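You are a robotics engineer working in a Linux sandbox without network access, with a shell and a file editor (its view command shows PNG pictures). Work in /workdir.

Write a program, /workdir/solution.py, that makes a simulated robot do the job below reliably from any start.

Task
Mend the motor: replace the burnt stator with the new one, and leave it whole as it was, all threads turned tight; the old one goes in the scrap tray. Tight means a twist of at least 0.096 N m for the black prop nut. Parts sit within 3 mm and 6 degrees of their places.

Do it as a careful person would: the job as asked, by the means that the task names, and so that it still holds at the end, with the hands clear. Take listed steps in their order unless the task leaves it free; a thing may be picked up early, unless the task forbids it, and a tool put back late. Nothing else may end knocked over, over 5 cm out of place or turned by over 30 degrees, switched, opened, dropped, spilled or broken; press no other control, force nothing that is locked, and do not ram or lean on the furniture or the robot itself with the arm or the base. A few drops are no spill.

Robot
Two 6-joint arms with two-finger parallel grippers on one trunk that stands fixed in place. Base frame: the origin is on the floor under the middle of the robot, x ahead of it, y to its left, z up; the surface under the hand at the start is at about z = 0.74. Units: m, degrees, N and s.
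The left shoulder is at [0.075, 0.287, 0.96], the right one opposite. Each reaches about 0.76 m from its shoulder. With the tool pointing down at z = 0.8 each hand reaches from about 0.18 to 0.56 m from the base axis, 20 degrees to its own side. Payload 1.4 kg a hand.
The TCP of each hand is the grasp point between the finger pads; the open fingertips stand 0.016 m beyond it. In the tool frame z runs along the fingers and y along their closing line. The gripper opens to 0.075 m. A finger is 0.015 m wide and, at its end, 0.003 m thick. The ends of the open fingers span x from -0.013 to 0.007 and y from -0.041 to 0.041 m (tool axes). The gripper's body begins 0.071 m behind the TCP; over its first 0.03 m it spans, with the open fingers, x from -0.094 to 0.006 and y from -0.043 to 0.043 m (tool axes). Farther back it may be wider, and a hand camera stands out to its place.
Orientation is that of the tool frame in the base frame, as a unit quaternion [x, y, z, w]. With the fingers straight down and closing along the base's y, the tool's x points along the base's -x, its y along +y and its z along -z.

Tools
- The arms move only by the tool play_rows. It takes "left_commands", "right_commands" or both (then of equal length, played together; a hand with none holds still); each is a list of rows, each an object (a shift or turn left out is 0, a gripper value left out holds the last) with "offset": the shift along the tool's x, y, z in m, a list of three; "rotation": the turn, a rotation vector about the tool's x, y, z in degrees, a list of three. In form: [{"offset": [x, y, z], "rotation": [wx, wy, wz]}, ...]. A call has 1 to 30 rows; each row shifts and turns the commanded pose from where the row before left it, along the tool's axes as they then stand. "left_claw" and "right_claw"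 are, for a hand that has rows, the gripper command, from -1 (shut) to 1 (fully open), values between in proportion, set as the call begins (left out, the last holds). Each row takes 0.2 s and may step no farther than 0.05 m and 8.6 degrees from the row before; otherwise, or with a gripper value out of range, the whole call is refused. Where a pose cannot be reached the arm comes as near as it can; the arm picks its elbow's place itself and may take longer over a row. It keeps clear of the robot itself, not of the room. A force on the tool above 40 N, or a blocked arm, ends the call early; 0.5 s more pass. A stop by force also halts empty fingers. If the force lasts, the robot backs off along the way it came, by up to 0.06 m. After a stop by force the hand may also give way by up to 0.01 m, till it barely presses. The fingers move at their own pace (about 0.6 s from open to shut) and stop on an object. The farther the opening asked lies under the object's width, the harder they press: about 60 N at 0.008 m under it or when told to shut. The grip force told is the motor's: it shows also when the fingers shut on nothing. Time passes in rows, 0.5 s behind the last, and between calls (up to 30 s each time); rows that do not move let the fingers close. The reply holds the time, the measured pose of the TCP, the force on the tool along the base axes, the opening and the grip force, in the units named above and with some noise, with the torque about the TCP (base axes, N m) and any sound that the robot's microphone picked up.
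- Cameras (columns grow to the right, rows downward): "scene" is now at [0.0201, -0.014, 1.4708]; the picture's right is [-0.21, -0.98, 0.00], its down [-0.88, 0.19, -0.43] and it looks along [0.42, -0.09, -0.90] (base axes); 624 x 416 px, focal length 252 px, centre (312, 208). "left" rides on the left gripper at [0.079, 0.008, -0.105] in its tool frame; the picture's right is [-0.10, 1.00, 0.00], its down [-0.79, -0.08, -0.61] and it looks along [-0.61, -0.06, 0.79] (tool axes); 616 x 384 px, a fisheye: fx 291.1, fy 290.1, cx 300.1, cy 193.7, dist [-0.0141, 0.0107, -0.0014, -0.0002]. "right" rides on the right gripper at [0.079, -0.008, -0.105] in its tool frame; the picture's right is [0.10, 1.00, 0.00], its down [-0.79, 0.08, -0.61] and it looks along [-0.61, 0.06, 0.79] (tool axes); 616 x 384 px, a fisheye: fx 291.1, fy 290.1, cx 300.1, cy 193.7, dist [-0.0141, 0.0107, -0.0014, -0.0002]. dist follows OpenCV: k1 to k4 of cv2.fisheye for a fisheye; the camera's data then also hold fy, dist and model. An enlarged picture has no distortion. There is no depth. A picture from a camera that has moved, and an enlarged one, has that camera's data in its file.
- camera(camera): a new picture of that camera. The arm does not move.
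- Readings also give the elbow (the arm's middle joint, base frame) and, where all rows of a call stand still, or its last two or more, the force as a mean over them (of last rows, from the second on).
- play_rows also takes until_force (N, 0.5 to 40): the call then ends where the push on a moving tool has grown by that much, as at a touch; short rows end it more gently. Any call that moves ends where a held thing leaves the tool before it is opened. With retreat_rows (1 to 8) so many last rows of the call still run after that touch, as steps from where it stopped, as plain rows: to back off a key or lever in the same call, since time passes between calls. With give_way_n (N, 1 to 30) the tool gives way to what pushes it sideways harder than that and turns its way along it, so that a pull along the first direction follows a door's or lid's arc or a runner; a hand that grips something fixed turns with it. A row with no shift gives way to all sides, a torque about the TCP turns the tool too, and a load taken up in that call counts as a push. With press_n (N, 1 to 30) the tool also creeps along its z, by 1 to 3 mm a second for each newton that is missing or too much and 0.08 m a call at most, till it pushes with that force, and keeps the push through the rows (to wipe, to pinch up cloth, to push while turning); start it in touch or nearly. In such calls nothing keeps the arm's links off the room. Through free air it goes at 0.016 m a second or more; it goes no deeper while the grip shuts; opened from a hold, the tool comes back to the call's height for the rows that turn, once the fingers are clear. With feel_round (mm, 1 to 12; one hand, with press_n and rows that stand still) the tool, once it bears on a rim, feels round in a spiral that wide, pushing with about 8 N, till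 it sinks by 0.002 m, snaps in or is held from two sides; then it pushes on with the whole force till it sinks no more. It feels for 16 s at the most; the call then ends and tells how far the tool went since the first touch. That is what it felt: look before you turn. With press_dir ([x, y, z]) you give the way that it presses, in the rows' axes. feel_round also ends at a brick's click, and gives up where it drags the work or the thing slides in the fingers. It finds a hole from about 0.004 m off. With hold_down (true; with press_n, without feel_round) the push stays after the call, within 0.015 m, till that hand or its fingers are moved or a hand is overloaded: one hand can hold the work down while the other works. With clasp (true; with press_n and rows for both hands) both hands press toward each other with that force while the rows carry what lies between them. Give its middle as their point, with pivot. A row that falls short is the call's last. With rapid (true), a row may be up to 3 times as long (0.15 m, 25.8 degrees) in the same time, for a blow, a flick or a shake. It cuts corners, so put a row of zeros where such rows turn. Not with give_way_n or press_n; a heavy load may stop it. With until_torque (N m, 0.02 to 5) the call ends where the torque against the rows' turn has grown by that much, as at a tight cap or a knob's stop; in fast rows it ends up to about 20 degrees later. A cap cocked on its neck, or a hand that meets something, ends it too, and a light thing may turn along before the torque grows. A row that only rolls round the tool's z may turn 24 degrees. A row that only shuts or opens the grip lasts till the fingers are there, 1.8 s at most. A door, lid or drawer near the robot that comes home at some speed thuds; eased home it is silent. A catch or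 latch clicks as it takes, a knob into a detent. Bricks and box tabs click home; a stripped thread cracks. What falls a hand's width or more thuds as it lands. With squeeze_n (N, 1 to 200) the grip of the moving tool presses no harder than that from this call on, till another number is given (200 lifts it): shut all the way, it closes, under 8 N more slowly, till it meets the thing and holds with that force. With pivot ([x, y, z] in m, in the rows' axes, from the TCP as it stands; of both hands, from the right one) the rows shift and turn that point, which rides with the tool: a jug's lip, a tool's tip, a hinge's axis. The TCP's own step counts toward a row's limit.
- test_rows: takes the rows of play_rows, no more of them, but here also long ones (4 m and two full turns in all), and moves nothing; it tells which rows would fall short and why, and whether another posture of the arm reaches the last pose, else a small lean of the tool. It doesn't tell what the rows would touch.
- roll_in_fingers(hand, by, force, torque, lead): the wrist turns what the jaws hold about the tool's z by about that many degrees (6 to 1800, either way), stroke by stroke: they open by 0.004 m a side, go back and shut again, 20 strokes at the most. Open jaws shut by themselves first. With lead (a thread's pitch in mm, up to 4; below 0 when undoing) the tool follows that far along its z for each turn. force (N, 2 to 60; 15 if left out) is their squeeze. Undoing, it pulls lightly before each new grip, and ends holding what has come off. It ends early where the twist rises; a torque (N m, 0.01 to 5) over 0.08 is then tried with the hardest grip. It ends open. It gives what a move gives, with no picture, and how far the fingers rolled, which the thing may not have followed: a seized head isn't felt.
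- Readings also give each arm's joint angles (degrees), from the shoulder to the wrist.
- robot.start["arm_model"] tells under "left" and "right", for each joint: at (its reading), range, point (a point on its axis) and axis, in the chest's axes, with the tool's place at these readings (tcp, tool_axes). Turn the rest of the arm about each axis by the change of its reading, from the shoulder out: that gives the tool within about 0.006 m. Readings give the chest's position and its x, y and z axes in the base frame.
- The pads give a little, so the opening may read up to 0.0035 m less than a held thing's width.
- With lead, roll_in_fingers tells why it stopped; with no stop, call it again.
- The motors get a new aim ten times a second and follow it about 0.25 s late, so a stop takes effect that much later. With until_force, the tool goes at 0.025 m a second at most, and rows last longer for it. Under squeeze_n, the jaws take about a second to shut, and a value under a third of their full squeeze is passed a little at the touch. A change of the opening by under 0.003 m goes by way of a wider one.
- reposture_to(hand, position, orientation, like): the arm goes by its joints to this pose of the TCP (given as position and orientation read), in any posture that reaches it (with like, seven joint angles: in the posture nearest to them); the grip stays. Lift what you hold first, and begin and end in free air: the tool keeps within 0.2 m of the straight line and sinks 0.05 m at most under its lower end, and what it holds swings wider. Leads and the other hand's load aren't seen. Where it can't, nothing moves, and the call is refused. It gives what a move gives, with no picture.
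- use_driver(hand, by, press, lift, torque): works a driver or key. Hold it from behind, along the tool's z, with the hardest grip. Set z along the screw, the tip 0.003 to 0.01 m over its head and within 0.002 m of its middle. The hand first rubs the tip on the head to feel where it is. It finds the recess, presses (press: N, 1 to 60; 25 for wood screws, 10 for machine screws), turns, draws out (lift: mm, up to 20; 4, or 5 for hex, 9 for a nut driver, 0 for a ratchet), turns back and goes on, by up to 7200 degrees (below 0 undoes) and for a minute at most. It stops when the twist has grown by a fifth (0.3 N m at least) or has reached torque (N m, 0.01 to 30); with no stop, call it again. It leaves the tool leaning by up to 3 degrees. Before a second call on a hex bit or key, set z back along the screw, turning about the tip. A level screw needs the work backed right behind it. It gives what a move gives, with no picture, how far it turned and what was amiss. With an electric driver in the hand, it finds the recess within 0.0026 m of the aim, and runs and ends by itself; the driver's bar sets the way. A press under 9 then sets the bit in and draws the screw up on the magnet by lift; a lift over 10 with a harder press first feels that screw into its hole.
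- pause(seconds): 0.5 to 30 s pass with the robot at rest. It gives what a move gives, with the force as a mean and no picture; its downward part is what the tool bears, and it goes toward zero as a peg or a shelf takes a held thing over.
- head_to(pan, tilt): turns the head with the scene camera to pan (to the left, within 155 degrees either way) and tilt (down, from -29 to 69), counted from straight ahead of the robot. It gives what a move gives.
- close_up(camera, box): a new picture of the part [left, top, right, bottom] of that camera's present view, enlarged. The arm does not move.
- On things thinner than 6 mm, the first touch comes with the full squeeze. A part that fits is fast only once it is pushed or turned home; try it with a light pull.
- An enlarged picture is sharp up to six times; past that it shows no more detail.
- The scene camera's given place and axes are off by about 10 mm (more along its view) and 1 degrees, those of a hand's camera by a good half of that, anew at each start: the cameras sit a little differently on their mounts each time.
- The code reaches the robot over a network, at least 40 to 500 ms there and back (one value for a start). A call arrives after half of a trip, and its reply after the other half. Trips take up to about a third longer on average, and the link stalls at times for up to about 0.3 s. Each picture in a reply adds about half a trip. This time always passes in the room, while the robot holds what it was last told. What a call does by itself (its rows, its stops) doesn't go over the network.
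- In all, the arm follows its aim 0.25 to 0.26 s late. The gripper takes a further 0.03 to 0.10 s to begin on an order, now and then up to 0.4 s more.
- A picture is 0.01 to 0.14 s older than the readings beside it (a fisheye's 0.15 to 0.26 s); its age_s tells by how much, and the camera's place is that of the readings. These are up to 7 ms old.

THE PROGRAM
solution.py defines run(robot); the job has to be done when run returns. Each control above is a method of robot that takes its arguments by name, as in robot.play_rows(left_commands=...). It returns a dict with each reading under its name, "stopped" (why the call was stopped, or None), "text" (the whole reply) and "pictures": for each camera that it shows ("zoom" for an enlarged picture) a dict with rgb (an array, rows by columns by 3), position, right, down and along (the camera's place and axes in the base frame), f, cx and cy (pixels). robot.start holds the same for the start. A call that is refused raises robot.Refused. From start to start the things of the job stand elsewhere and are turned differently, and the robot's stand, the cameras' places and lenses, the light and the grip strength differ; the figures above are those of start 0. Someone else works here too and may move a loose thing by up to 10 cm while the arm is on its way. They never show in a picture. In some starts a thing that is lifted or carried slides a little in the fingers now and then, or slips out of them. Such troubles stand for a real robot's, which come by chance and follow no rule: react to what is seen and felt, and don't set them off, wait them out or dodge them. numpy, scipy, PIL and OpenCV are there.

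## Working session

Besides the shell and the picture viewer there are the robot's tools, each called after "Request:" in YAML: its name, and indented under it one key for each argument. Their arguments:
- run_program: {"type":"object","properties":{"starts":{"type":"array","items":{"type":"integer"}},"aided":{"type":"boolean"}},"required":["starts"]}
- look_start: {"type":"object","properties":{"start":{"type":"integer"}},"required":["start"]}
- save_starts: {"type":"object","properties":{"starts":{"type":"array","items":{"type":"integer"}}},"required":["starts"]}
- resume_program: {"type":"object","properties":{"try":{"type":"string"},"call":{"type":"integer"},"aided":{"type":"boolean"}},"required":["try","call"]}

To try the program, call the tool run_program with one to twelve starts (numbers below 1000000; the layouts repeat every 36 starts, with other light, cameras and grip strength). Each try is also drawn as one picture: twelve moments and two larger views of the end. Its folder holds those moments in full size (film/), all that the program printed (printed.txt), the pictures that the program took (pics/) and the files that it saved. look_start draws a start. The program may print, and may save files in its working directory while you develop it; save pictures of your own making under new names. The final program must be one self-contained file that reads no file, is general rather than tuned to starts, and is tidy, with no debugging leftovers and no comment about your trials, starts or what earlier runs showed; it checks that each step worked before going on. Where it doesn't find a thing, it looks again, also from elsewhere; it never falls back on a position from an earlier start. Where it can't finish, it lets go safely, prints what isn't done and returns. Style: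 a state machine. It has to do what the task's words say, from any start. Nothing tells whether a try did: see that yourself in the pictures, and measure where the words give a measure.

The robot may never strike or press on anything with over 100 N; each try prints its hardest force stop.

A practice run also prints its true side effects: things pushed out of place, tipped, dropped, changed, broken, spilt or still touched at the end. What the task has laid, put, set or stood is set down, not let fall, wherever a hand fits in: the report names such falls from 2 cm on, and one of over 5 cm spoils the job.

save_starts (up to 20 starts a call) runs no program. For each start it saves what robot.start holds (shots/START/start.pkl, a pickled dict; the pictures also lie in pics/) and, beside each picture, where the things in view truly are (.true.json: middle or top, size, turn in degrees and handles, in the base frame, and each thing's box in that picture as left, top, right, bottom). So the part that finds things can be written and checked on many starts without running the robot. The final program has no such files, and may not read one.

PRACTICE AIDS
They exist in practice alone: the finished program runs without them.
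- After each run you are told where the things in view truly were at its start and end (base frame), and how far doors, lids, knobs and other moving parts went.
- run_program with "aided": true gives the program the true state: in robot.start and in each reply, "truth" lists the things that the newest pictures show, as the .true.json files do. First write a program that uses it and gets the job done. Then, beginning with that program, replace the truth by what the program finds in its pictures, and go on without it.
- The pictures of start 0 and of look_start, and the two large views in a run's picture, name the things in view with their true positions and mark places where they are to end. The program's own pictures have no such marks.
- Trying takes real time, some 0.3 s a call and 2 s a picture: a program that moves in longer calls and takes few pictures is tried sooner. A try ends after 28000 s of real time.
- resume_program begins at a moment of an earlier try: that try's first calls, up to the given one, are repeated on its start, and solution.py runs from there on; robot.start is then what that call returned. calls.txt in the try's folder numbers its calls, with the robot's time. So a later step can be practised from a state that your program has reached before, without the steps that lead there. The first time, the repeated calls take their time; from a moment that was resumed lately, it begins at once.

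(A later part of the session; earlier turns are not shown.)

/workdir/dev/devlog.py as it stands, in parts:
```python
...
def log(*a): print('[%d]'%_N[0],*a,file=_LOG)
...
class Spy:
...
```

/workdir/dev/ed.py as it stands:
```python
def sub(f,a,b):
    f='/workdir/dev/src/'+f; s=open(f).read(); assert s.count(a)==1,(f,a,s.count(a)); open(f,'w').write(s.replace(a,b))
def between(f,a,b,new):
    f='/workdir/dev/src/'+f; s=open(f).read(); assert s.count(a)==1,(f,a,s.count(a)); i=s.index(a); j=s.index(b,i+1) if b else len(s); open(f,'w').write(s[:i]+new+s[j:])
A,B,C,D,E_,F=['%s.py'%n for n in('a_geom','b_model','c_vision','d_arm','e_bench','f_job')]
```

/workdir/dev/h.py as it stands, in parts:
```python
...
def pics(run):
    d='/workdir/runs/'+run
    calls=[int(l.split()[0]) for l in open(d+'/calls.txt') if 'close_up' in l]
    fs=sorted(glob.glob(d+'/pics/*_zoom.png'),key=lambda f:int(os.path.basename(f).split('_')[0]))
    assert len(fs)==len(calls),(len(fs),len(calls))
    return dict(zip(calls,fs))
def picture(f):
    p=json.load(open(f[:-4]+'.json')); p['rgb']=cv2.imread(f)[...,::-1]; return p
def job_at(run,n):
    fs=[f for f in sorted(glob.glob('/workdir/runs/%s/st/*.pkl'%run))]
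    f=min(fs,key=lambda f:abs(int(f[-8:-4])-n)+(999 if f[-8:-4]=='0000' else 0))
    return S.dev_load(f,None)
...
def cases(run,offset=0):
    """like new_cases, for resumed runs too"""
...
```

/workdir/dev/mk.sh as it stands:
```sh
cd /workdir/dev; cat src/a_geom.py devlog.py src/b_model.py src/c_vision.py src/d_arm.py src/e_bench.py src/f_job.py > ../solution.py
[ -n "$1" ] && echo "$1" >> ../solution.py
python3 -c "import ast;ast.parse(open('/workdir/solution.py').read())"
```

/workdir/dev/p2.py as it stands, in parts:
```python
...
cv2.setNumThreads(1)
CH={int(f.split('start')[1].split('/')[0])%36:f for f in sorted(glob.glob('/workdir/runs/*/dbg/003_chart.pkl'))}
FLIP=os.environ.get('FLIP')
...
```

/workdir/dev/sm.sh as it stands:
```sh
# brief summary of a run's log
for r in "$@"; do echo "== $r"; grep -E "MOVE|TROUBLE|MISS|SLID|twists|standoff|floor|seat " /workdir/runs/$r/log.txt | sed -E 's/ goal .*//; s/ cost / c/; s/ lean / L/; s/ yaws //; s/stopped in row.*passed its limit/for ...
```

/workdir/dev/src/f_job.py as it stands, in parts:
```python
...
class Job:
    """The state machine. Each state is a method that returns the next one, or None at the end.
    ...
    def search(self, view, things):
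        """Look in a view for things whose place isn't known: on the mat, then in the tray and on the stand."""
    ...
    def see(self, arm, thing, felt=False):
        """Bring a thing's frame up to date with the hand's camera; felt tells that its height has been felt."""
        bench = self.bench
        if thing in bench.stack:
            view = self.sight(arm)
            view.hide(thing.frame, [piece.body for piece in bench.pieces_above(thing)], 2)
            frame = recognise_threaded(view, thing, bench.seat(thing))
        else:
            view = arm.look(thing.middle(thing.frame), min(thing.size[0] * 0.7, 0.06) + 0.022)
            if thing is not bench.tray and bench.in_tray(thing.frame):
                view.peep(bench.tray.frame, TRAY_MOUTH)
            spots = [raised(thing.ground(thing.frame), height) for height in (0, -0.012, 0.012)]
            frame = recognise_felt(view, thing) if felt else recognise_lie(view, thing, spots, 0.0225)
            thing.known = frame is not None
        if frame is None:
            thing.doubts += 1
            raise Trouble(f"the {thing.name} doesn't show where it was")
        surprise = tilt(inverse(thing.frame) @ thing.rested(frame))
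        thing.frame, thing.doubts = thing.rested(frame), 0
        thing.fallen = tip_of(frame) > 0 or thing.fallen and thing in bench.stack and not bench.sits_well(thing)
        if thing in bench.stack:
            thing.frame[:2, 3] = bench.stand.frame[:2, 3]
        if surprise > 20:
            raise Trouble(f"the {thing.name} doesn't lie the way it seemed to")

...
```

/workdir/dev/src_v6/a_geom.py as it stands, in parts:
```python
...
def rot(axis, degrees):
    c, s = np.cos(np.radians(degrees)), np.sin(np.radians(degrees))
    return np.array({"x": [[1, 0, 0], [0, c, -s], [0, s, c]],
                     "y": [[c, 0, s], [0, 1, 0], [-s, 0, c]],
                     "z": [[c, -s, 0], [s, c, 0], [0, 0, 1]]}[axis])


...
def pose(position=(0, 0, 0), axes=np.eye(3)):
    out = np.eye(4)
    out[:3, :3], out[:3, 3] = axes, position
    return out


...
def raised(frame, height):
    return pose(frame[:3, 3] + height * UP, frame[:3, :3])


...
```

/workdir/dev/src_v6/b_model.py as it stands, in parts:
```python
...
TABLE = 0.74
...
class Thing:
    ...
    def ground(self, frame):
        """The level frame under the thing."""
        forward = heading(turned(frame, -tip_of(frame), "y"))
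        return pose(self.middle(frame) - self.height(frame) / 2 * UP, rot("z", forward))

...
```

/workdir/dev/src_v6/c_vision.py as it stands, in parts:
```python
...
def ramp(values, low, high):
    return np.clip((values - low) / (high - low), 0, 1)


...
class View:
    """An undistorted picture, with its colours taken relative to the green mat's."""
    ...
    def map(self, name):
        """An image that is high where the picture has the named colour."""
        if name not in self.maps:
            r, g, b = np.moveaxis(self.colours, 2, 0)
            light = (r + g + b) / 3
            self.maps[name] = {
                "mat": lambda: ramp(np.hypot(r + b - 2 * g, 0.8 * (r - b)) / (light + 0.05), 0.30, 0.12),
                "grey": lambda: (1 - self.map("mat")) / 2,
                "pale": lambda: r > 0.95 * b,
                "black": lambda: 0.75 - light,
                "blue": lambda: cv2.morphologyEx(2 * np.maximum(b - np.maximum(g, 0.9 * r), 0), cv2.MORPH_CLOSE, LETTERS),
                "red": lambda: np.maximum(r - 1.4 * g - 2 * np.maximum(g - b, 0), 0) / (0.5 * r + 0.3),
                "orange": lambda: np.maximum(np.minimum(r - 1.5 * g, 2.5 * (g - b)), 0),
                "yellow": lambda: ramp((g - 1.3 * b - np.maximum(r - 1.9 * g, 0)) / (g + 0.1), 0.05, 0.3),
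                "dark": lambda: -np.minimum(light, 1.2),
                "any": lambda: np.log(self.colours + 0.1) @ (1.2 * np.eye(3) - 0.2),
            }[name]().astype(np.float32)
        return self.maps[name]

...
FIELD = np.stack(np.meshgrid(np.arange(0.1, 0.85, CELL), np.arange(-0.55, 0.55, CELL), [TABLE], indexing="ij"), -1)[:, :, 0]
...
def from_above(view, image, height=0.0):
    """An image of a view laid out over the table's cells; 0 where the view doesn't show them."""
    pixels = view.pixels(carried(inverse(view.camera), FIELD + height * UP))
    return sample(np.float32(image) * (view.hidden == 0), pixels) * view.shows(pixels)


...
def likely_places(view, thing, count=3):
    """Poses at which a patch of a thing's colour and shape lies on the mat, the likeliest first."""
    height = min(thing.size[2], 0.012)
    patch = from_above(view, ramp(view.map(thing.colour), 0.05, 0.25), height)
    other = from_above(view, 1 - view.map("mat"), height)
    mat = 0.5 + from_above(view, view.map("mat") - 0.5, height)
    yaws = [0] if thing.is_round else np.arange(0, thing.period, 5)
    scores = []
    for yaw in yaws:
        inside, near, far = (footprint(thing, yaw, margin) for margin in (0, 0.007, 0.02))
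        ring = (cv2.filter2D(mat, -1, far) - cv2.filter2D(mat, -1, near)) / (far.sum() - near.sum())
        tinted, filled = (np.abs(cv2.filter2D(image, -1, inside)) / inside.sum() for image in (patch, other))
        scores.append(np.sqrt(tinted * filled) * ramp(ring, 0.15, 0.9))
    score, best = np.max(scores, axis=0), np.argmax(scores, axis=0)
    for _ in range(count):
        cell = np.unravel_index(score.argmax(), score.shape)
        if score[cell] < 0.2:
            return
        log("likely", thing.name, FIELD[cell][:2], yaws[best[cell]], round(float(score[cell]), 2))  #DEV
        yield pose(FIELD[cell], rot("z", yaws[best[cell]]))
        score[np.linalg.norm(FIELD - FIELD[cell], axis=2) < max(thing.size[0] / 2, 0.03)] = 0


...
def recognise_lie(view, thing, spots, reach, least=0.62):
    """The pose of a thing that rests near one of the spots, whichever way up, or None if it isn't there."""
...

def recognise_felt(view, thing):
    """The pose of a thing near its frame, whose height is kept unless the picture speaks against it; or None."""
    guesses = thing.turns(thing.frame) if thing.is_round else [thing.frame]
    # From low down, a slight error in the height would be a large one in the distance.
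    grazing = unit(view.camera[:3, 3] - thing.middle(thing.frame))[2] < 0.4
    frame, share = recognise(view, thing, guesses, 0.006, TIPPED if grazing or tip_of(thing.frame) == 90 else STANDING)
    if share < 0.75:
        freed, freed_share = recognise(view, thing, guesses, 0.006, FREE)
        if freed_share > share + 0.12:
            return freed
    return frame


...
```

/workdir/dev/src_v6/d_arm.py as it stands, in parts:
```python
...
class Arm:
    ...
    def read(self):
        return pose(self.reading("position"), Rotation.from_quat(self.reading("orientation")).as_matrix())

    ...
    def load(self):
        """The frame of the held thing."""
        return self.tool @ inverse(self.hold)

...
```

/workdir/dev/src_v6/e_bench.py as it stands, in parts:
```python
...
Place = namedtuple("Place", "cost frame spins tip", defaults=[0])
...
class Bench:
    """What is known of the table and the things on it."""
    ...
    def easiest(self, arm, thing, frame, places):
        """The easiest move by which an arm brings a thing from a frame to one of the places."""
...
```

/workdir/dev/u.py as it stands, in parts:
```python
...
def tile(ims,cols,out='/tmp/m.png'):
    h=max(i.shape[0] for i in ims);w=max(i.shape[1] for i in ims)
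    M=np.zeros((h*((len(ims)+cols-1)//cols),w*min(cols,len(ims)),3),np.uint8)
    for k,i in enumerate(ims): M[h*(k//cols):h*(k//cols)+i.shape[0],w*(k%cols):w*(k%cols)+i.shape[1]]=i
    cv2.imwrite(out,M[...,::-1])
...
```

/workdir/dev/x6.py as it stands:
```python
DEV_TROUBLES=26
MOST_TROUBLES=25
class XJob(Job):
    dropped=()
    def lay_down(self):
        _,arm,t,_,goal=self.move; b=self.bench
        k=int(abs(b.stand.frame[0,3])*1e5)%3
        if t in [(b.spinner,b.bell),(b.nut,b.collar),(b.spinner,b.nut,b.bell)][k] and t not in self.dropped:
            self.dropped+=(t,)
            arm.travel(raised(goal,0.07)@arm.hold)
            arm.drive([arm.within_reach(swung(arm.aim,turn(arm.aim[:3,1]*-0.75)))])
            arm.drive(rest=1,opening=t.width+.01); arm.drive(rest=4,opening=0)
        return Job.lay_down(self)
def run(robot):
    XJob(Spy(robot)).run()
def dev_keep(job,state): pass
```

```bash
cd /workdir/dev && sh sm.sh 058_start105 | cut -c1-250 | head -24 && awk '/TROUBLE/{c++} c>=1 && c<=2' ../runs/058_start105/log.txt | grep -v '^ \.' | cut -c1-170 | head -50; grep "TRUTH black" ../runs/058_start105/log.txt | tail -3; ls ../runs/058_start105/pics | tail -130 | head -30 | tr '\n' ' '
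```

```text
== 058_start105

[7] MOVE spinner right c0.51 L-0[25, 105]; floor -0.3;
[43] MOVE prop nut right c0.09 L-0[25, 25];
[145] MOVE prop nut right c0.58 L0[83, 14]; floor -1.8;
[163] MOVE collar right c0.73 L-0[70, -60]; floor -3.7;
[195] MOVE propeller right c0.41 L-0[70, -40]; floor -3.0;
[228] MOVE bell right c0.66 L-0[10, -30]; floor -0.9;
[260] MOVE burnt stator right c9.40 L-10[-50, 0]; floor -0.4;
[292] MOVE burnt stator left c5.19 L46[-120, -30];
[297] MOVE burnt stator left c3.50 L43[-120, -30]; floor 0.3; floor 1.9;
[337] MOVE new stator right c6.99 L0[-70, -70];
[364] MOVE new stator right c5.24 L40[24, -15]; floor 0.7; floor 0.5;
[402] MOVE new stator right c0.06 L5[16, 10]; floor 0.1; seat 0.2; standoff -0.1 yaw -120.0;
[455] MOVE bell right c0.02 L-0[-14, 25]; floor -0.2; seat -0.3; standoff -0.2 yaw -0.1;
[496] MOVE propeller right c0.13 L5[-40, 70]; floor 0.5; seat 1.2; standoff -0.2 yaw -0.4;
[540] MOVE collar right c0.15 L-0[-60, 70]; floor 0.7; seat 0.2; standoff 0.3 yaw -0.3; standoff prop yaw -0.4;
[588] MOVE prop nut right c0.03 L-0[-14, 55]; floor 0.0;
[599] TROUBLE the prop nut doesn't show where it was;
[618] TROUBLE the prop nut wasn't found;
[640] TROUBLE the prop nut wasn't found;
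[662] TROUBLE the prop nut wasn't found;
[684] TROUBLE the prop nut wasn't found;
[706] TROUBLE the prop nut wasn't found;
[599] TROUBLE the prop nut doesn't show where it was
[599] STATE recover prop nut cpu 57
[599] STATE survey prop nut cpu 57
[601] mat shares {'motor': 0.01, 'scrap': 0.01, 'spinn': 0.08, 'burnt': 0.0, 'prop ': 1.0}
[601] recognise spinner q1.00 c0.85 [ 362.9 -140.9  738.7] d [-1.  -1.6 -1.3] yaw -0.0 tilt 0.1
[601] likely prop nut [0.475 0.045] 0 0.32
[601] recognise prop nut q0.49 c0.71 [468.9  45.1 737.7] d [-6.1  0.1 -2.3] yaw 0.0 tilt 0.1
[601] likely prop nut [ 0.2125 -0.035 ] 0 0.3
[601] recognise prop nut q0.19 c0.62 [214.1 -25.7 740.1] d [1.6 9.3 0.1] yaw -0.0 tilt 0.0
[601] likely prop nut [ 0.2525 -0.1775] 0 0.29
[601] recognise prop nut q0.49 c0.60 [ 250.8 -184.7  741. ] d [-1.7 -7.2  1. ] yaw -0.0 tilt 0.0
[601] recognise prop nut q0.51 c0.00 [714.6  79.8 763.6] d [26.7 21.2 18.7] yaw -44.9 tilt 0.2
[601] recognise prop nut q0.00 c0.00 [ 496.2 -132.7  758.9] d [14.  26.7  2.9] yaw 70.1 tilt 0.0
[601] recognise prop nut q0.69 c0.16 [ 425.  -119.4  750.6] d [-10.1  23.   -5.4] yaw 70.0 tilt 0.1
[601] recognise prop nut q0.00 c1.00 [ 483.2 -110.4  747.9] d [-26.2 -26.2  -8.1] yaw 70.1 tilt 0.0
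[601] recognise prop nut q0.77 c0.17 [438.2 -84.9 749. ] d [-24.3 -17.8  -7. ] yaw 70.1 tilt 0.2
[601] STATE look_around prop nut cpu 57
[603] likely prop nut [ 0.195 -0.135] 0 0.34
[603] recognise prop nut q0.14 c1.00 [ 189.1 -128.7  742.6] d [-5.9  6.3  2.6] yaw -0.0 tilt 0.1
[603] likely prop nut [ 0.2    -0.0925] 0 0.33
[603] recognise prop nut q0.07 c1.00 [ 196.5 -107.4  738.9] d [ -3.5 -14.9  -1.1] yaw 0.0 tilt 0.0
[603] likely prop nut [ 0.2975 -0.1475] 0 0.33
[603] recognise prop nut q0.40 c0.60 [ 302.5 -144.9  740. ] d [5.  2.6 0. ] yaw -0.0 tilt 0.0
[603] recognise prop nut q0.00 c0.00 [684.5  22.2 727.7] d [ -3.4 -36.5 -17.2] yaw -45.0 tilt 0.0
[603] recognise prop nut q0.00 c0.00 [ 468.8 -198.6  753.3] d [-13.3 -39.1  -2.7] yaw 70.1 tilt 0.0
[603] recognise prop nut q0.55 c0.05 [ 417.4 -146.8  753. ] d [-17.7  -4.4  -3. ] yaw 70.1 tilt 0.1
[603] recognise prop nut q0.00 c0.00 [ 498.7 -124.5  747.2] d [-10.8 -40.3  -8.8] yaw 70.1 tilt 0.0
[603] recognise prop nut q0.00 c0.00 [ 452.3 -107.6  746.9] d [-10.1 -40.4  -9.1] yaw 70.1 tilt 0.0
[605] likely prop nut [ 0.2875 -0.16  ] 0 0.45
[605] recognise prop nut q0.53 c0.55 [ 297.2 -153.8  738.7] d [ 9.7  6.2 -1.3] yaw -0.0 tilt 0.1
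[605] likely prop nut [ 0.205  -0.1175] 0 0.38
[605] recognise prop nut q0.00 c1.00 [ 205.4 -125.7  737.8] d [ 0.4 -8.2 -2.2] yaw -0.0 tilt 0.0
[605] likely prop nut [ 0.265  -0.1825] 0 0.34
[605] recognise prop nut q0.16 c0.91 [ 259.9 -180.   741.6] d [-5.1  2.5  1.6] yaw -0.0 tilt 0.1
[605] recognise prop nut q0.42 c0.00 [695.8  24.7 730.5] d [  7.9 -34.  -14.4] yaw -45.0 tilt 0.2
[605] recognise prop nut q0.28 c0.08 [ 491.8 -185.7  757. ] d [  9.6 -26.3   1. ] yaw 70.1 tilt 0.1
[605] recognise prop nut q0.66 c0.04 [ 426.6 -128.7  759.9] d [-8.5 13.6  3.9] yaw 70.0 tilt 0.1
[605] recognise prop nut q0.14 c0.00 [ 519.5 -117.   750.7] d [ 10.1 -32.8  -5.3] yaw 70.0 tilt 0.2
[605] recognise prop nut q0.00 c0.00 [483.7 -88.7 754.9] d [ 21.3 -21.5  -1.1] yaw 70.1 tilt 0.0
[607] likely prop nut [ 0.3075 -0.1375] 0 0.36
[607] recognise prop nut q0.29 c0.63 [ 308.4 -140.5  739.2] d [ 0.9 -3.  -0.8] yaw 0.0 tilt 0.1
[607] likely prop nut [ 0.3625 -0.0875] 0 0.25
[607] recognise prop nut q0.46 c0.47 [370.8 -80.7 743.4] d [8.3 6.8 3.4] yaw 0.0 tilt 0.1
[607] likely prop nut [ 0.6025 -0.3525] 0 0.21
[607] recognise prop nut q0.43 c0.14 [ 605.8 -344.6  741.5] d [3.3 7.9 1.5] yaw 0.1 tilt 0.1
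[607] recognise prop nut q0.00 c0.00 [685.2  21.5 723.8] d [ -2.7 -37.2 -21.1] yaw -45.0 tilt 0.0
[607] recognise prop nut q0.25 c0.11 [ 475.4 -177.   752.3] d [ -6.8 -17.6  -3.7] yaw 70.0 tilt 0.0
[607] recognise prop nut q0.67 c0.12 [ 427.5 -117.4  759. ] d [-7.7 25.   3. ] yaw 70.1 tilt 0.1
[607] recognise prop nut q0.21 c1.00 [ 493.2 -108.9  743.1] d [-16.2 -24.7 -12.9] yaw 70.1 tilt 0.1
[607] recognise prop nut q0.69 c0.10 [444.2 -88.3 745.6] d [-18.3 -21.1 -10.4] yaw 70.1 tilt 0.3
[156]       TRUTH black prop nut [0.413, -0.333] [0.74, 0.753] yaw -88.0 tilt 1
[159]       TRUTH black prop nut [0.413, -0.333] [0.74, 0.752] yaw -88.0 tilt 0
[591]       TRUTH black prop nut [0.369, -0.357] [0.74, 0.752] yaw -67.0 tilt 0
740_zoom.json 740_zoom.png 742_zoom.json 742_zoom.png 747_zoom.json 747_zoom.png 749_zoom.json 749_zoom.png 751_zoom.json 751_zoom.png 753_zoom.json 753_zoom.png 755_zoom.json 755_zoom.png 758_zoom.json 758_zoom.png 760_zoom.json 760_zoom.png 762_zoom.json 762_zoom.png 764_zoom.json 764_zoom.png 769_zoom.json 769_zoom.png 772_zoom.json 772_zoom.png 774_zoom.json 774_zoom.png 776_zoom.json 776_zoom.png 
```

```bash
cd /workdir/dev && cat h.py m.py; python3 m.py 620 '../runs/058_start105/pics/60[01]_zoom.png' '../runs/058_start105/pics/60[89]_zoom.png'; sed -n '/^\[588\] MOVE/,/TROUBLE/p' ../runs/058_start105/log.txt | cut -c1-150
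```

```text
"""offline harness: rebuild the views of a run"""
import sys,os,re,glob,json,pickle,cv2,numpy as np
os.makedirs('/tmp/w',exist_ok=True); os.chdir('/tmp/w')
sys.path.insert(0,'/workdir'); sys.path.insert(0,'/workdir/dev')
import solution as S
from solution import *
from u import tile
def pics(run):
    d='/workdir/runs/'+run
    calls=[int(l.split()[0]) for l in open(d+'/calls.txt') if 'close_up' in l]
    fs=sorted(glob.glob(d+'/pics/*_zoom.png'),key=lambda f:int(os.path.basename(f).split('_')[0]))
    assert len(fs)==len(calls),(len(fs),len(calls))
    return dict(zip(calls,fs))
def picture(f):
    p=json.load(open(f[:-4]+'.json')); p['rgb']=cv2.imread(f)[...,::-1]; return p
def job_at(run,n):
    fs=[f for f in sorted(glob.glob('/workdir/runs/%s/st/*.pkl'%run))]
    f=min(fs,key=lambda f:abs(int(f[-8:-4])-n)+(999 if f[-8:-4]=='0000' else 0))
    return S.dev_load(f,None)
def old_view(run,n):
    L=open('/workdir/runs/%s/log.txt'%run).read().split('\n')
    last=[l for l in L if re.match(r' \.(\d+) ',l) and int(l.split()[0][1:])<n][-1]
    job=job_at(run,n); arm=job.arms[0 if last.split()[1]=='r' else 1]
    w=float(re.search(r' w ([\d.]+)',last).group(1))/1000
    p=picture(pics(run)[n]); j0=job_at(run,-999) ; j0=S.dev_load('/workdir/runs/%s/st/0000.pkl'%run,None)
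    read=camera_pose(p)@j0.arms[job.arms.index(arm)].mount
    tool=pose(read[:3,3]+arm.shift,arm.twist@read[:3,:3])
    v=View(p,arm.green); v.camera=tool@inverse(arm.mount)
    halves = (np.vstack([FINGER[1:6], FINGER[5] * (1, 0, 1)]), np.vstack([FINGER[[0, 1, 5, 6]], FINGER_ROOT]))
    v.hide(tool, [PALM, *(body for half in halves for body in both_fingers(half, w))])
    v.tool=tool; v.w=w
    return v,job
def old_cases(run,name):
    out={}
    for l in open('/workdir/runs/%s/log.txt'%run):
        m=re.match(r'\[(\d+)\] recognise %s q\S+ c\S+ \[(.*?)\] d \[(.*?)\] yaw (\S+)'%name,l)
        if m and int(m.group(1))>5: out.setdefault(int(m.group(1)),pose((np.fromstring(m.group(2),sep=' '))/1000,rot('z',float(m.group(4)))))
    return out
def drawn(view,text=''):
    im=np.ascontiguousarray((255*(view.rgb/255)**0.6).astype('u1'))
    uv,e,met=view.last[:3]
    for q,m in zip(uv,met): cv2.circle(im,tuple(np.round(np.clip(q,-999,1999)*16).astype(int)),12,(0,255,0) if m else (255,0,255),-1,cv2.LINE_AA,4)
    cv2.putText(im,text,(4,16),0,.55,(255,255,0),1); return im
def crop(im,view,frame,r,size=450):
    p=carried(inverse(view.camera),frame); c=view.pixels(p); h=r*view.f/p[2]
    M=np.array([[size/2/h,0,size/2-c[0]*size/2/h],[0,size/2/h,size/2-c[1]*size/2/h]]); return cv2.warpAffine(im,M,(size,size),flags=cv2.INTER_CUBIC)
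def new_cases(run,name=None):
    P=pics(run); f=open('/workdir/runs/%s/cases.pkl'%run,'rb')
    while True:
        try: n,nm,cam,green,hid,guesses,reach,slack,frame=pickle.load(f)
        except EOFError: return
        if name and nm!=name: continue
        def mk(n=n,cam=cam,green=green,hid=hid):
            v=View(picture(P[n]),green); v.camera=cam; v.hidden=cv2.imdecode(hid,0); return v
        yield n,nm,mk,guesses,reach,slack,frame
def bench_for(stand_frame,stack):
    b=Bench(); T={t.name:t for t in b.things}; b.stand.frame=stand_frame; b.stack=[]
    for nm,fr in stack: T[nm].frame=fr; b.stack.append(T[nm])
    return b
def cases(run,offset=0):
    """like new_cases, for resumed runs too"""
    d='/workdir/runs/'+run
    fs=sorted(glob.glob(d+'/pics/*_zoom.png'),key=lambda f:int(os.path.basename(f).split('_')[0]))
    calls=[int(l.split()[0]) for l in open(d+'/calls.txt') if 'close_up' in l][-len(fs):]
    P=dict(zip(calls,fs)); f=open(d+'/cases.pkl','rb')
    while True:
        try: n,nm,cam,green,hid,guesses,reach,slack,frame=pickle.load(f)
        except EOFError: return
        def mk(n=n,cam=cam,green=green,hid=hid):
            v=View(picture(P[n-offset]),green); v.camera=cam; v.hidden=cv2.imdecode(hid,0); return v
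        yield n,nm,mk,guesses,reach,slack,frame
import sys,glob,cv2,os
sys.path.insert(0,'/workdir/dev')
from u import tile
sz=int(sys.argv[1]);fs=[f for a in sys.argv[2:] for f in sorted(glob.glob(a))]
ims=[]
for f in fs:
    im=cv2.imread(f)[...,::-1];im=cv2.resize(im,(sz,sz*im.shape[0]//im.shape[1]),interpolation=cv2.INTER_AREA);cv2.putText(im,os.path.abspath(f).split('start')[-1].replace('/dbg/',' ')[:-4],(4,14),0,.45,(255,255,0),1);ims.append(im)
if os.path.exists('/tmp/m.png'): os.remove('/tmp/m.png')
tile(ims,max(1,1850//sz))
[588] MOVE prop nut right cost 0.03 lean -0 yaws [-14, 55] goal [ 0.4723 -0.1133  0.835 ] 70
[588] STATE pick_up prop nut cpu 56
 .589 r 18 {'right_claw': 0.032} t 1049.8 p [ 439.8 -337.9  795.5] lag [ 0.4 -1.6  1.2] [-0.5  0.   0.2] F [0.02, 0.08, 0.21] Tz 0.0 w 38.6 0.1 
[590] recognise prop nut q0.92 c1.00 [ 441.9 -335.5  736.5] d [ 2.4  0.7 -2.3] yaw 1.1 tilt 0.6
[590] recognise prop nut q0.93 c1.00 [ 441.9 -335.5  736.4] d [2.5 0.7 9.6] yaw 1.4 tilt 0.7
[590] recognise prop nut q0.93 c1.00 [ 441.9 -335.5  736.6] d [  2.4   0.7 -14.2] yaw 1.1 tilt 0.6
[591]       TRUTH black prop nut [0.369, -0.357] [0.74, 0.752] yaw -67.0 tilt 0
 .591 r 7  t 1052.6 p [ 441.2 -337.1  761.4] lag [-0.7 -1.7  1.3] [-0.5  0.   0.3] F [0.2, -0.16, 0.52] Tz 0.03 w 38.6 0.1 
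 .592 r 6  t 1054.6 p [ 441.4 -337.4  748.1] lag [-0.5 -1.9  1.6] [-0.5  0.   0.3] F [-0.68, 0.13, 0.93] Tz 0.0 w 38.6 0.1 
 .593 r 3  t 1056.0 p [ 441.5 -337.3  746.1] lag [-0.4 -1.8  1.6] [-0.5 -0.1  0.3] F [-0.25, -0.19, 0.97] Tz 0.01 w 38.6 0.1 
 .594 r 3  t 1057.3 p [ 441.2 -337.8  744.6] lag [-0.7 -2.3  2.1] [-0.5 -0.1  0.1] F [-0.33, 0.01, 0.86] Tz 0.01 w 38.6 0.2 
 .595 r 3  t 1058.7 p [ 441.3 -337.1  742.3] lag [-0.6 -1.5  1.8] [-0.5  0.   0.3] F [-0.05, -0.59, 2.04] Tz 0.0 w 38.6 0.3 
 .596 r 3  t 1060.2 p [ 441.3 -337.   741.8] lag [-0.5 -1.4  3.3] [-0.5  0.2  0.3] F [-1.41, -0.24, 6.29] Tz 0.01 w 38.6 0.1 
 .597 r 3  t 1061.6 p [ 441.5 -336.9  742.8] lag [-0.4 -1.3  1. ] [-0.5  0.   0.3] F [1.81, -0.43, 3.39] Tz 0.03 w 38.6 0.2 
[597] floor 0.0
 .598 r 3  t 1062.9 p [ 441.3 -337.   743.5] lag [-0.6 -1.4 -1.3] [-0.5  0.   0.3] F [-0.34, -0.23, -0.16] Tz 0.03 w 38.6 0.0 
[599] recognise prop nut q0.04 c0.09 [ 437.5 -328.8  736.6] d [-4.3  6.7 -0. ] yaw 1.1 tilt 0.0
[599] recognise prop nut q0.03 c0.08 [ 436.6 -328.8  737.2] d [-5.2  6.6  0.6] yaw 1.2 tilt 0.0
[599] TROUBLE the prop nut doesn't show where it wasTraceback (most recent call last):
  File "/workdir/dev/m.py", line 9, in <module>
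    tile(ims,max(1,1850//sz))
    ~~~~^^^^^^^^^^^^^^^^^^^^^
  File "/workdir/dev/u.py", line 11, in tile
    h=max(i.shape[0] for i in ims);w=max(i.shape[1] for i in ims)
ValueError: max() iterable argument is empty
```

View /tmp/m.png

```text
The path /tmp/m.png does not exist. Please provide a valid path.
```

```bash
cd /workdir/dev && cat > w1.py <<'EOF'
from h import *
P=pics('058_start105'); ims=[]
for n in (601,609):
    p=picture(P[n]); im=np.ascontiguousarray(p['rgb']); ims.append(cv2.resize(im,(800,800*im.shape[0]//im.shape[1]),interpolation=cv2.INTER_AREA))
tile(ims,2)
EOF
./py w1.py
```

```text
(no output)
```

View /tmp/m.png

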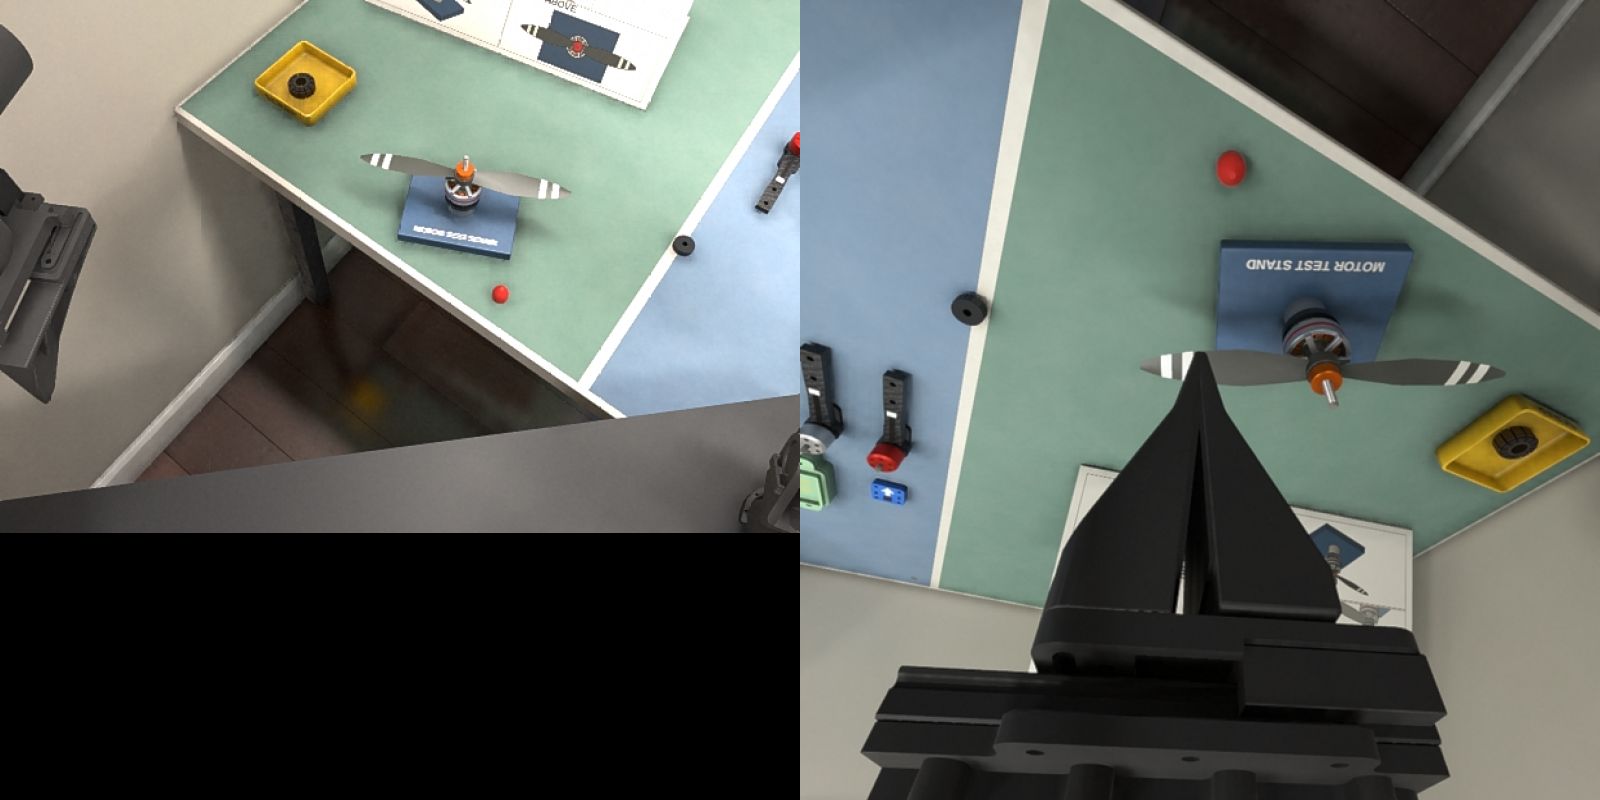

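```bash
cd /workdir/dev && cat > w2.py <<'EOF'
from h import *
fs=sorted(glob.glob('/workdir/runs/*/dbg/003_chart.pkl'))
H=np.zeros((300,300)); H2=np.zeros((300,300)); ims=[]
for f in fs:
    v=View(pickle.load(open(f,'rb'))[0]); c=v.colours[::3,::3].reshape(-1,3); c=c[c.mean(1)>.3]
    x=np.clip(c[:,0]/c[:,1]*150,0,299).astype(int); y=np.clip(c[:,2]/c[:,1]*120,0,299).astype(int); l=np.clip(c.mean(1)*120,0,299).astype(int)
    np.add.at(H,(y,x),1); k=c[:,2]>1.12*c[:,0]; np.add.at(H2,(y[k],l[k]),1)
for h,sx in ((H,150),(H2,120)):
    im=cv2.applyColorMap(np.uint8(255*np.log1p(h)/np.log1p(h.max())),cv2.COLORMAP_TURBO)[...,::-1]; im=cv2.resize(im,(600,600))
    for t in np.arange(.25,2.5,.25):
        cv2.putText(im,'%.2f'%t,(int(t*sx*2)-12,12),0,.35,(255,255,255)); cv2.putText(im,'%.2f'%t,(0,int(t*240)+4),0,.35,(255,255,255))
    ims.append(im)
tile(ims,2); print(len(fs))
EOF
./py w2.py
```

```text
71
```

View /tmp/m.png

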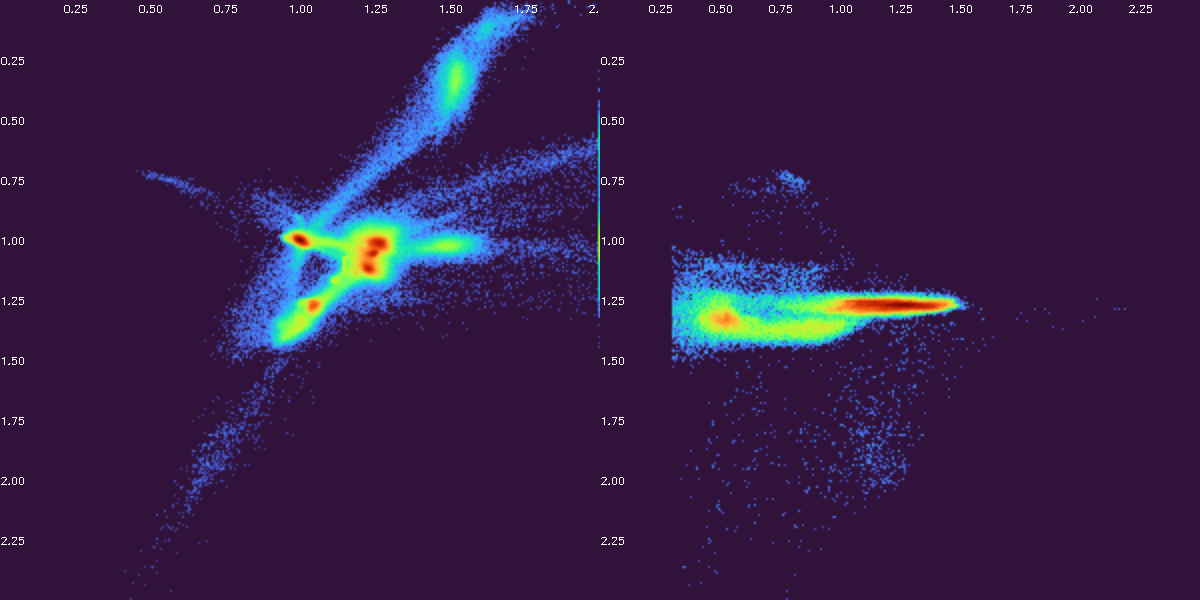

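```bash
cd /workdir/dev && cat > e_tmp.py <<'EOF'
from ed import *
sub(C,'''                "grey": lambda''','''                "next mat": lambda: ramp(np.hypot(r - 1.04 * g, b - 1.27 * g) / (g + 0.05), 0.16, 0.08) * (light > 0.65),
                "white": lambda: ramp(self.colours.min(axis=2), 1.05, 1.25),
                "grey": lambda''')
sub(C,'''    other = from_above(view, 1 - view.map("mat"), height)
    mat = 0.5 + from_above(view, view.map("mat") - 0.5, height)
''','''    other = from_above(view, 1 - view.map("mat"), height)
    mat = 0.5 + from_above(view, view.map("mat") - 0.5, height)
    if thing.colour != "blue":
        # Near its last place, a thing may also have got onto the next mat or the white line between the two.
        strayed = np.linalg.norm((FIELD - thing.frame[:3, 3])[..., :2], axis=2) < (0.15 + thing.size[0] / 2) * max(thing.doubts, 1)
        beyond, line = (strayed * from_above(view, view.map(name), height) for name in ("next mat", "white"))
        other, mat = other * (1 - np.maximum(beyond, line)), mat + 0.8 * beyond
''')
EOF
./py e_tmp.py && sh mk.sh && cat > w3.py <<'EOF'
from h import *
S.log=lambda *a:print(*a)
P=pics('058_start105'); job=job_at('058_start105',599); b=job.bench
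v=View(picture(P[601])); job.search(v,job.missing); print(b.nut.known,b.nut.frame[:3,3])
EOF
./py w3.py; cat > x9.py <<'EOF'
DEV_TROUBLES=10
class XJob(Job):
    dropped=()
    def lay_down(self):
        _,arm,t,_,goal=self.move; b=self.bench
        spots={b.spinner:(.33,-.34),b.collar:(.30,-.25),b.propeller:(.415,-.39),b.bell:(.27,-.33)}
        if t in spots and t not in self.dropped:
            self.dropped+=(t,)
            f=pose((*spots[t],TABLE),rot('z',-35))
            self.move=b.easiest(arm,t,t.frame,[Place(0,f,range(0,360,15 if t.is_round else 180))])
            self.check_bare=lambda *a:None
            st=Job.lay_down(self); del self.check_bare
            t.known=False; t.doubts=1; t.frame=pose((.05,.05,0))@t.frame
            return st
        return Job.lay_down(self)
def run(robot):
    XJob(Spy(robot)).run()
def dev_keep(job,state): pass
EOF
sh mk.sh "$(cat x9.py)"
```

```text
likely prop nut [ 0.3925 -0.3575] 0 0.73
recognise prop nut q0.98 c0.75 [ 393.9 -359.9  739.5] d [ 1.4 -2.4 -0.5] yaw 0.0 tilt 0.2
True [ 0.3937 -0.3597  0.74  ]
```

Request:
run_program:
  starts: [105]
  aided: true

```text
start 105: the program ran to its end; ended at 1570 s after 837 calls; force stops 0; side effects: none; picture: runs/059_start105/film.png
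truly, at the start (base frame, m): motor test stand middle [0.445, -0.113, 0.798], turned -110.0 degrees; stator middle [0.7, -0.057, 0.748], turned 149.0 degrees; motor bell middle [0.445, -0.113, 0.805], turned -110.0 degrees; long propeller middle [0.445, -0.113, 0.821], turned -20.0 degrees; orange collar middle [0.445, -0.113, 0.83], turned -110.0 degrees; black prop nut middle [0.445, -0.113, 0.841], turned -110.0 degrees; red spinner middle [0.445, -0.113, 0.858], turned -110.0 degrees; burnt stator middle [0.445, -0.113, 0.794], turned -110.0 degrees; scrap top [0.66, 0.055, 0.744], turned -135.0 degrees
truly, at the end (base frame, m): motor test stand middle [0.445, -0.113, 0.798], turned -110.0 degrees; stator middle [0.445, -0.113, 0.794], turned 130.0 degrees; motor bell middle [0.446, -0.113, 0.805], turned -110.0 degrees; long propeller middle [0.446, -0.113, 0.821], turned -20.0 degrees; orange collar middle [0.446, -0.113, 0.83], turned -110.0 degrees; black prop nut middle [0.445, -0.113, 0.841], turned -81.0 degrees; red spinner middle [0.445, -0.113, 0.858], turned -108.0 degrees; burnt stator middle [0.658, 0.06, 0.752], turned -90.0 degrees; scrap top [0.66, 0.054, 0.744], turned -135.0 degrees; silver motor arm middle [0.402, -0.549, 0.76], turned -45.0 degrees; silver motor arm middle [0.358, -0.593, 0.76], turned -45.0 degrees; red motor arm middle [0.446, -0.505, 0.76], turned -45.0 degrees; red motor arm middle [0.314, -0.637, 0.76], turned -45.0 degrees
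lay_down: the propeller doesn't show where it was
lay_down: the new stator is no longer in the fingers
pick_up: the prop nut doesn't show where it was
The motor is mended, and the burnt stator lies in the scrap tray.
```

```bash
cd /workdir/dev && grep -E "likely|TROUBLE" ../runs/059_start105/log.txt | cut -c1-100 | head -30; grep -B4 "TROUBLE the propeller" ../runs/059_start105/log.txt | cut -c1-150; cat > w1.py <<'EOF'
from h import *
run='059_start105'
P=pics(run); ims=[]
L=open('/workdir/runs/%s/log.txt'%run).read()
a=int(re.search(r'\[(\d+)\] TROUBLE the propeller',L).group(1)); b=int(re.search(r'\[(\d+)\] likely bell',L).group(1))
im=cv2.imread(glob.glob('/workdir/runs/%s/dbg/%d_prop*'%(run,a))[0])[...,::-1]; ims.append(cv2.resize(im,(520,520),interpolation=cv2.INTER_AREA))
p=picture(P[b]); im=np.ascontiguousarray(p['rgb']); ims.append(cv2.resize(im,(780,780*im.shape[0]//im.shape[1]),interpolation=cv2.INTER_AREA))
tile(ims,2)
EOF
./py w1.py
```

```text
[3] likely motor stand [ 0.4725 -0.1125] 70 0.84
[3] likely scrap tray [0.695  0.0575] 45 1.0
[3] likely new stator [ 0.735  -0.0575] 0 0.47
[39] likely spinner [ 0.3225 -0.335 ] 0 0.87
[204] likely collar [ 0.295 -0.25 ] 0 0.52
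[230] TROUBLE the propeller doesn't show where it was
[232] likely propeller [ 0.41  -0.385] 135 0.64
[261] likely bell [ 0.2625 -0.325 ] 0 0.73
[389] TROUBLE the new stator is no longer in the fingers
[393] likely new stator [ 0.685  -0.0625] 0 0.46
[622] TROUBLE the prop nut doesn't show where it was
[624] likely prop nut [ 0.43 -0.29] 0 0.75
 .229 r 6  t 445.0 p [ 413.8 -389.6  775.6] lag [-0.4 -0.3 -1.9] [-0.   0.2  0.3] F [0.22, -0.13, -0.91] Tz 0.02 w 36.7 0.0 
[230] recognise propeller q0.20 c0.83 [ 426.9 -384.7  743.7] d [12.9  5.3 -3. ] yaw -35.1 tilt 0.3
[230] recognise propeller q0.19 c0.82 [ 418.7 -374.1  734.4] d [ 4.8 15.9 -0.4] yaw -36.0 tilt 0.2
[230] recognise propeller q0.18 c0.82 [ 423.6 -383.4  748.8] d [ 9.7  6.6 -9.9] yaw -35.1 tilt 0.5
[230] TROUBLE the propeller doesn't show where it was
```

View /tmp/m.png

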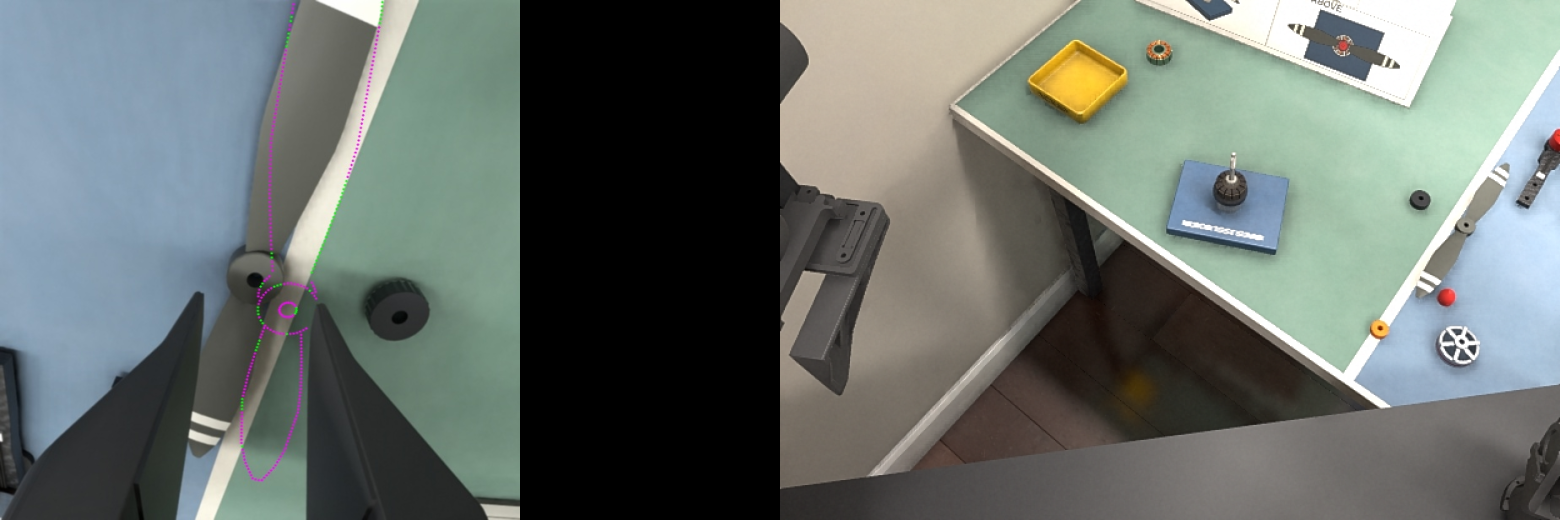

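```bash
cd /workdir/dev && cat > e_tmp.py <<'EOF'
from ed import *
sub(F,'''            spots = [raised(thing.ground(thing.frame), height) for height in (0, -0.012, 0.012)]
            frame = recognise_felt(view, thing) if felt else recognise_lie(view, thing, spots, 0.0225)
''','''            frame = recognise_felt(view, thing) if felt else recognise_near(view, thing)
''')
sub(C,'''def recognise_felt(view, thing):''','''def recognise_near(view, thing):
    """The pose of a thing near its frame, sought widely and, if other edges mislead that, narrowly; or None."""
    spots = [raised(thing.ground(thing.frame), height) for height in (0, -0.012, 0.012)]
    frame = recognise_lie(view, thing, spots, 0.0225)
    return recognise_lie(view, thing, spots[:1], 0.007) if frame is None else frame


def recognise_felt(view, thing):''')
EOF
./py e_tmp.py && sh mk.sh && cat > w3.py <<'EOF'
from h import *
S.log=lambda *a:print(*a)
b=Bench()
for n,nm,mk,g,r,s,f in cases('059_start105'):
    if n==230:
        b.propeller.frame=g[0]; print(recognise_near(mk(),b.propeller)[:3,3]); break
EOF
./py w3.py; sh mk.sh "$(cat x6.py)"; ls ../runs | grep -E '^03[4]'
```

```text
recognise propeller q0.20 c0.83 [ 426.9 -384.7  743.7] d [12.9  5.3 -3. ] yaw -35.1 tilt 0.3
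recognise propeller q0.19 c0.82 [ 418.7 -374.1  734.4] d [ 4.8 15.9 -0.4] yaw -36.0 tilt 0.2
recognise propeller q0.18 c0.82 [ 423.6 -383.4  748.8] d [ 9.7  6.6 -9.9] yaw -35.1 tilt 0.5
recognise propeller q0.31 c0.98 [ 412.7 -391.3  736.9] d [-1.2 -1.3 -9.8] yaw -35.9 tilt 0.2
034_start29
034_start30
034_start31
034_start32
034_start34
034_start35
Traceback (most recent call last):
  File "/workdir/dev/w3.py", line 6, in <module>
    b.propeller.frame=g[0]; print(recognise_near(mk(),b.propeller)[:3,3]); break
                                  ~~~~~~~~~~~~~~~~~~~~~~~~~~~~~~~~^^^^^^
TypeError: 'NoneType' object is not subscriptable
```

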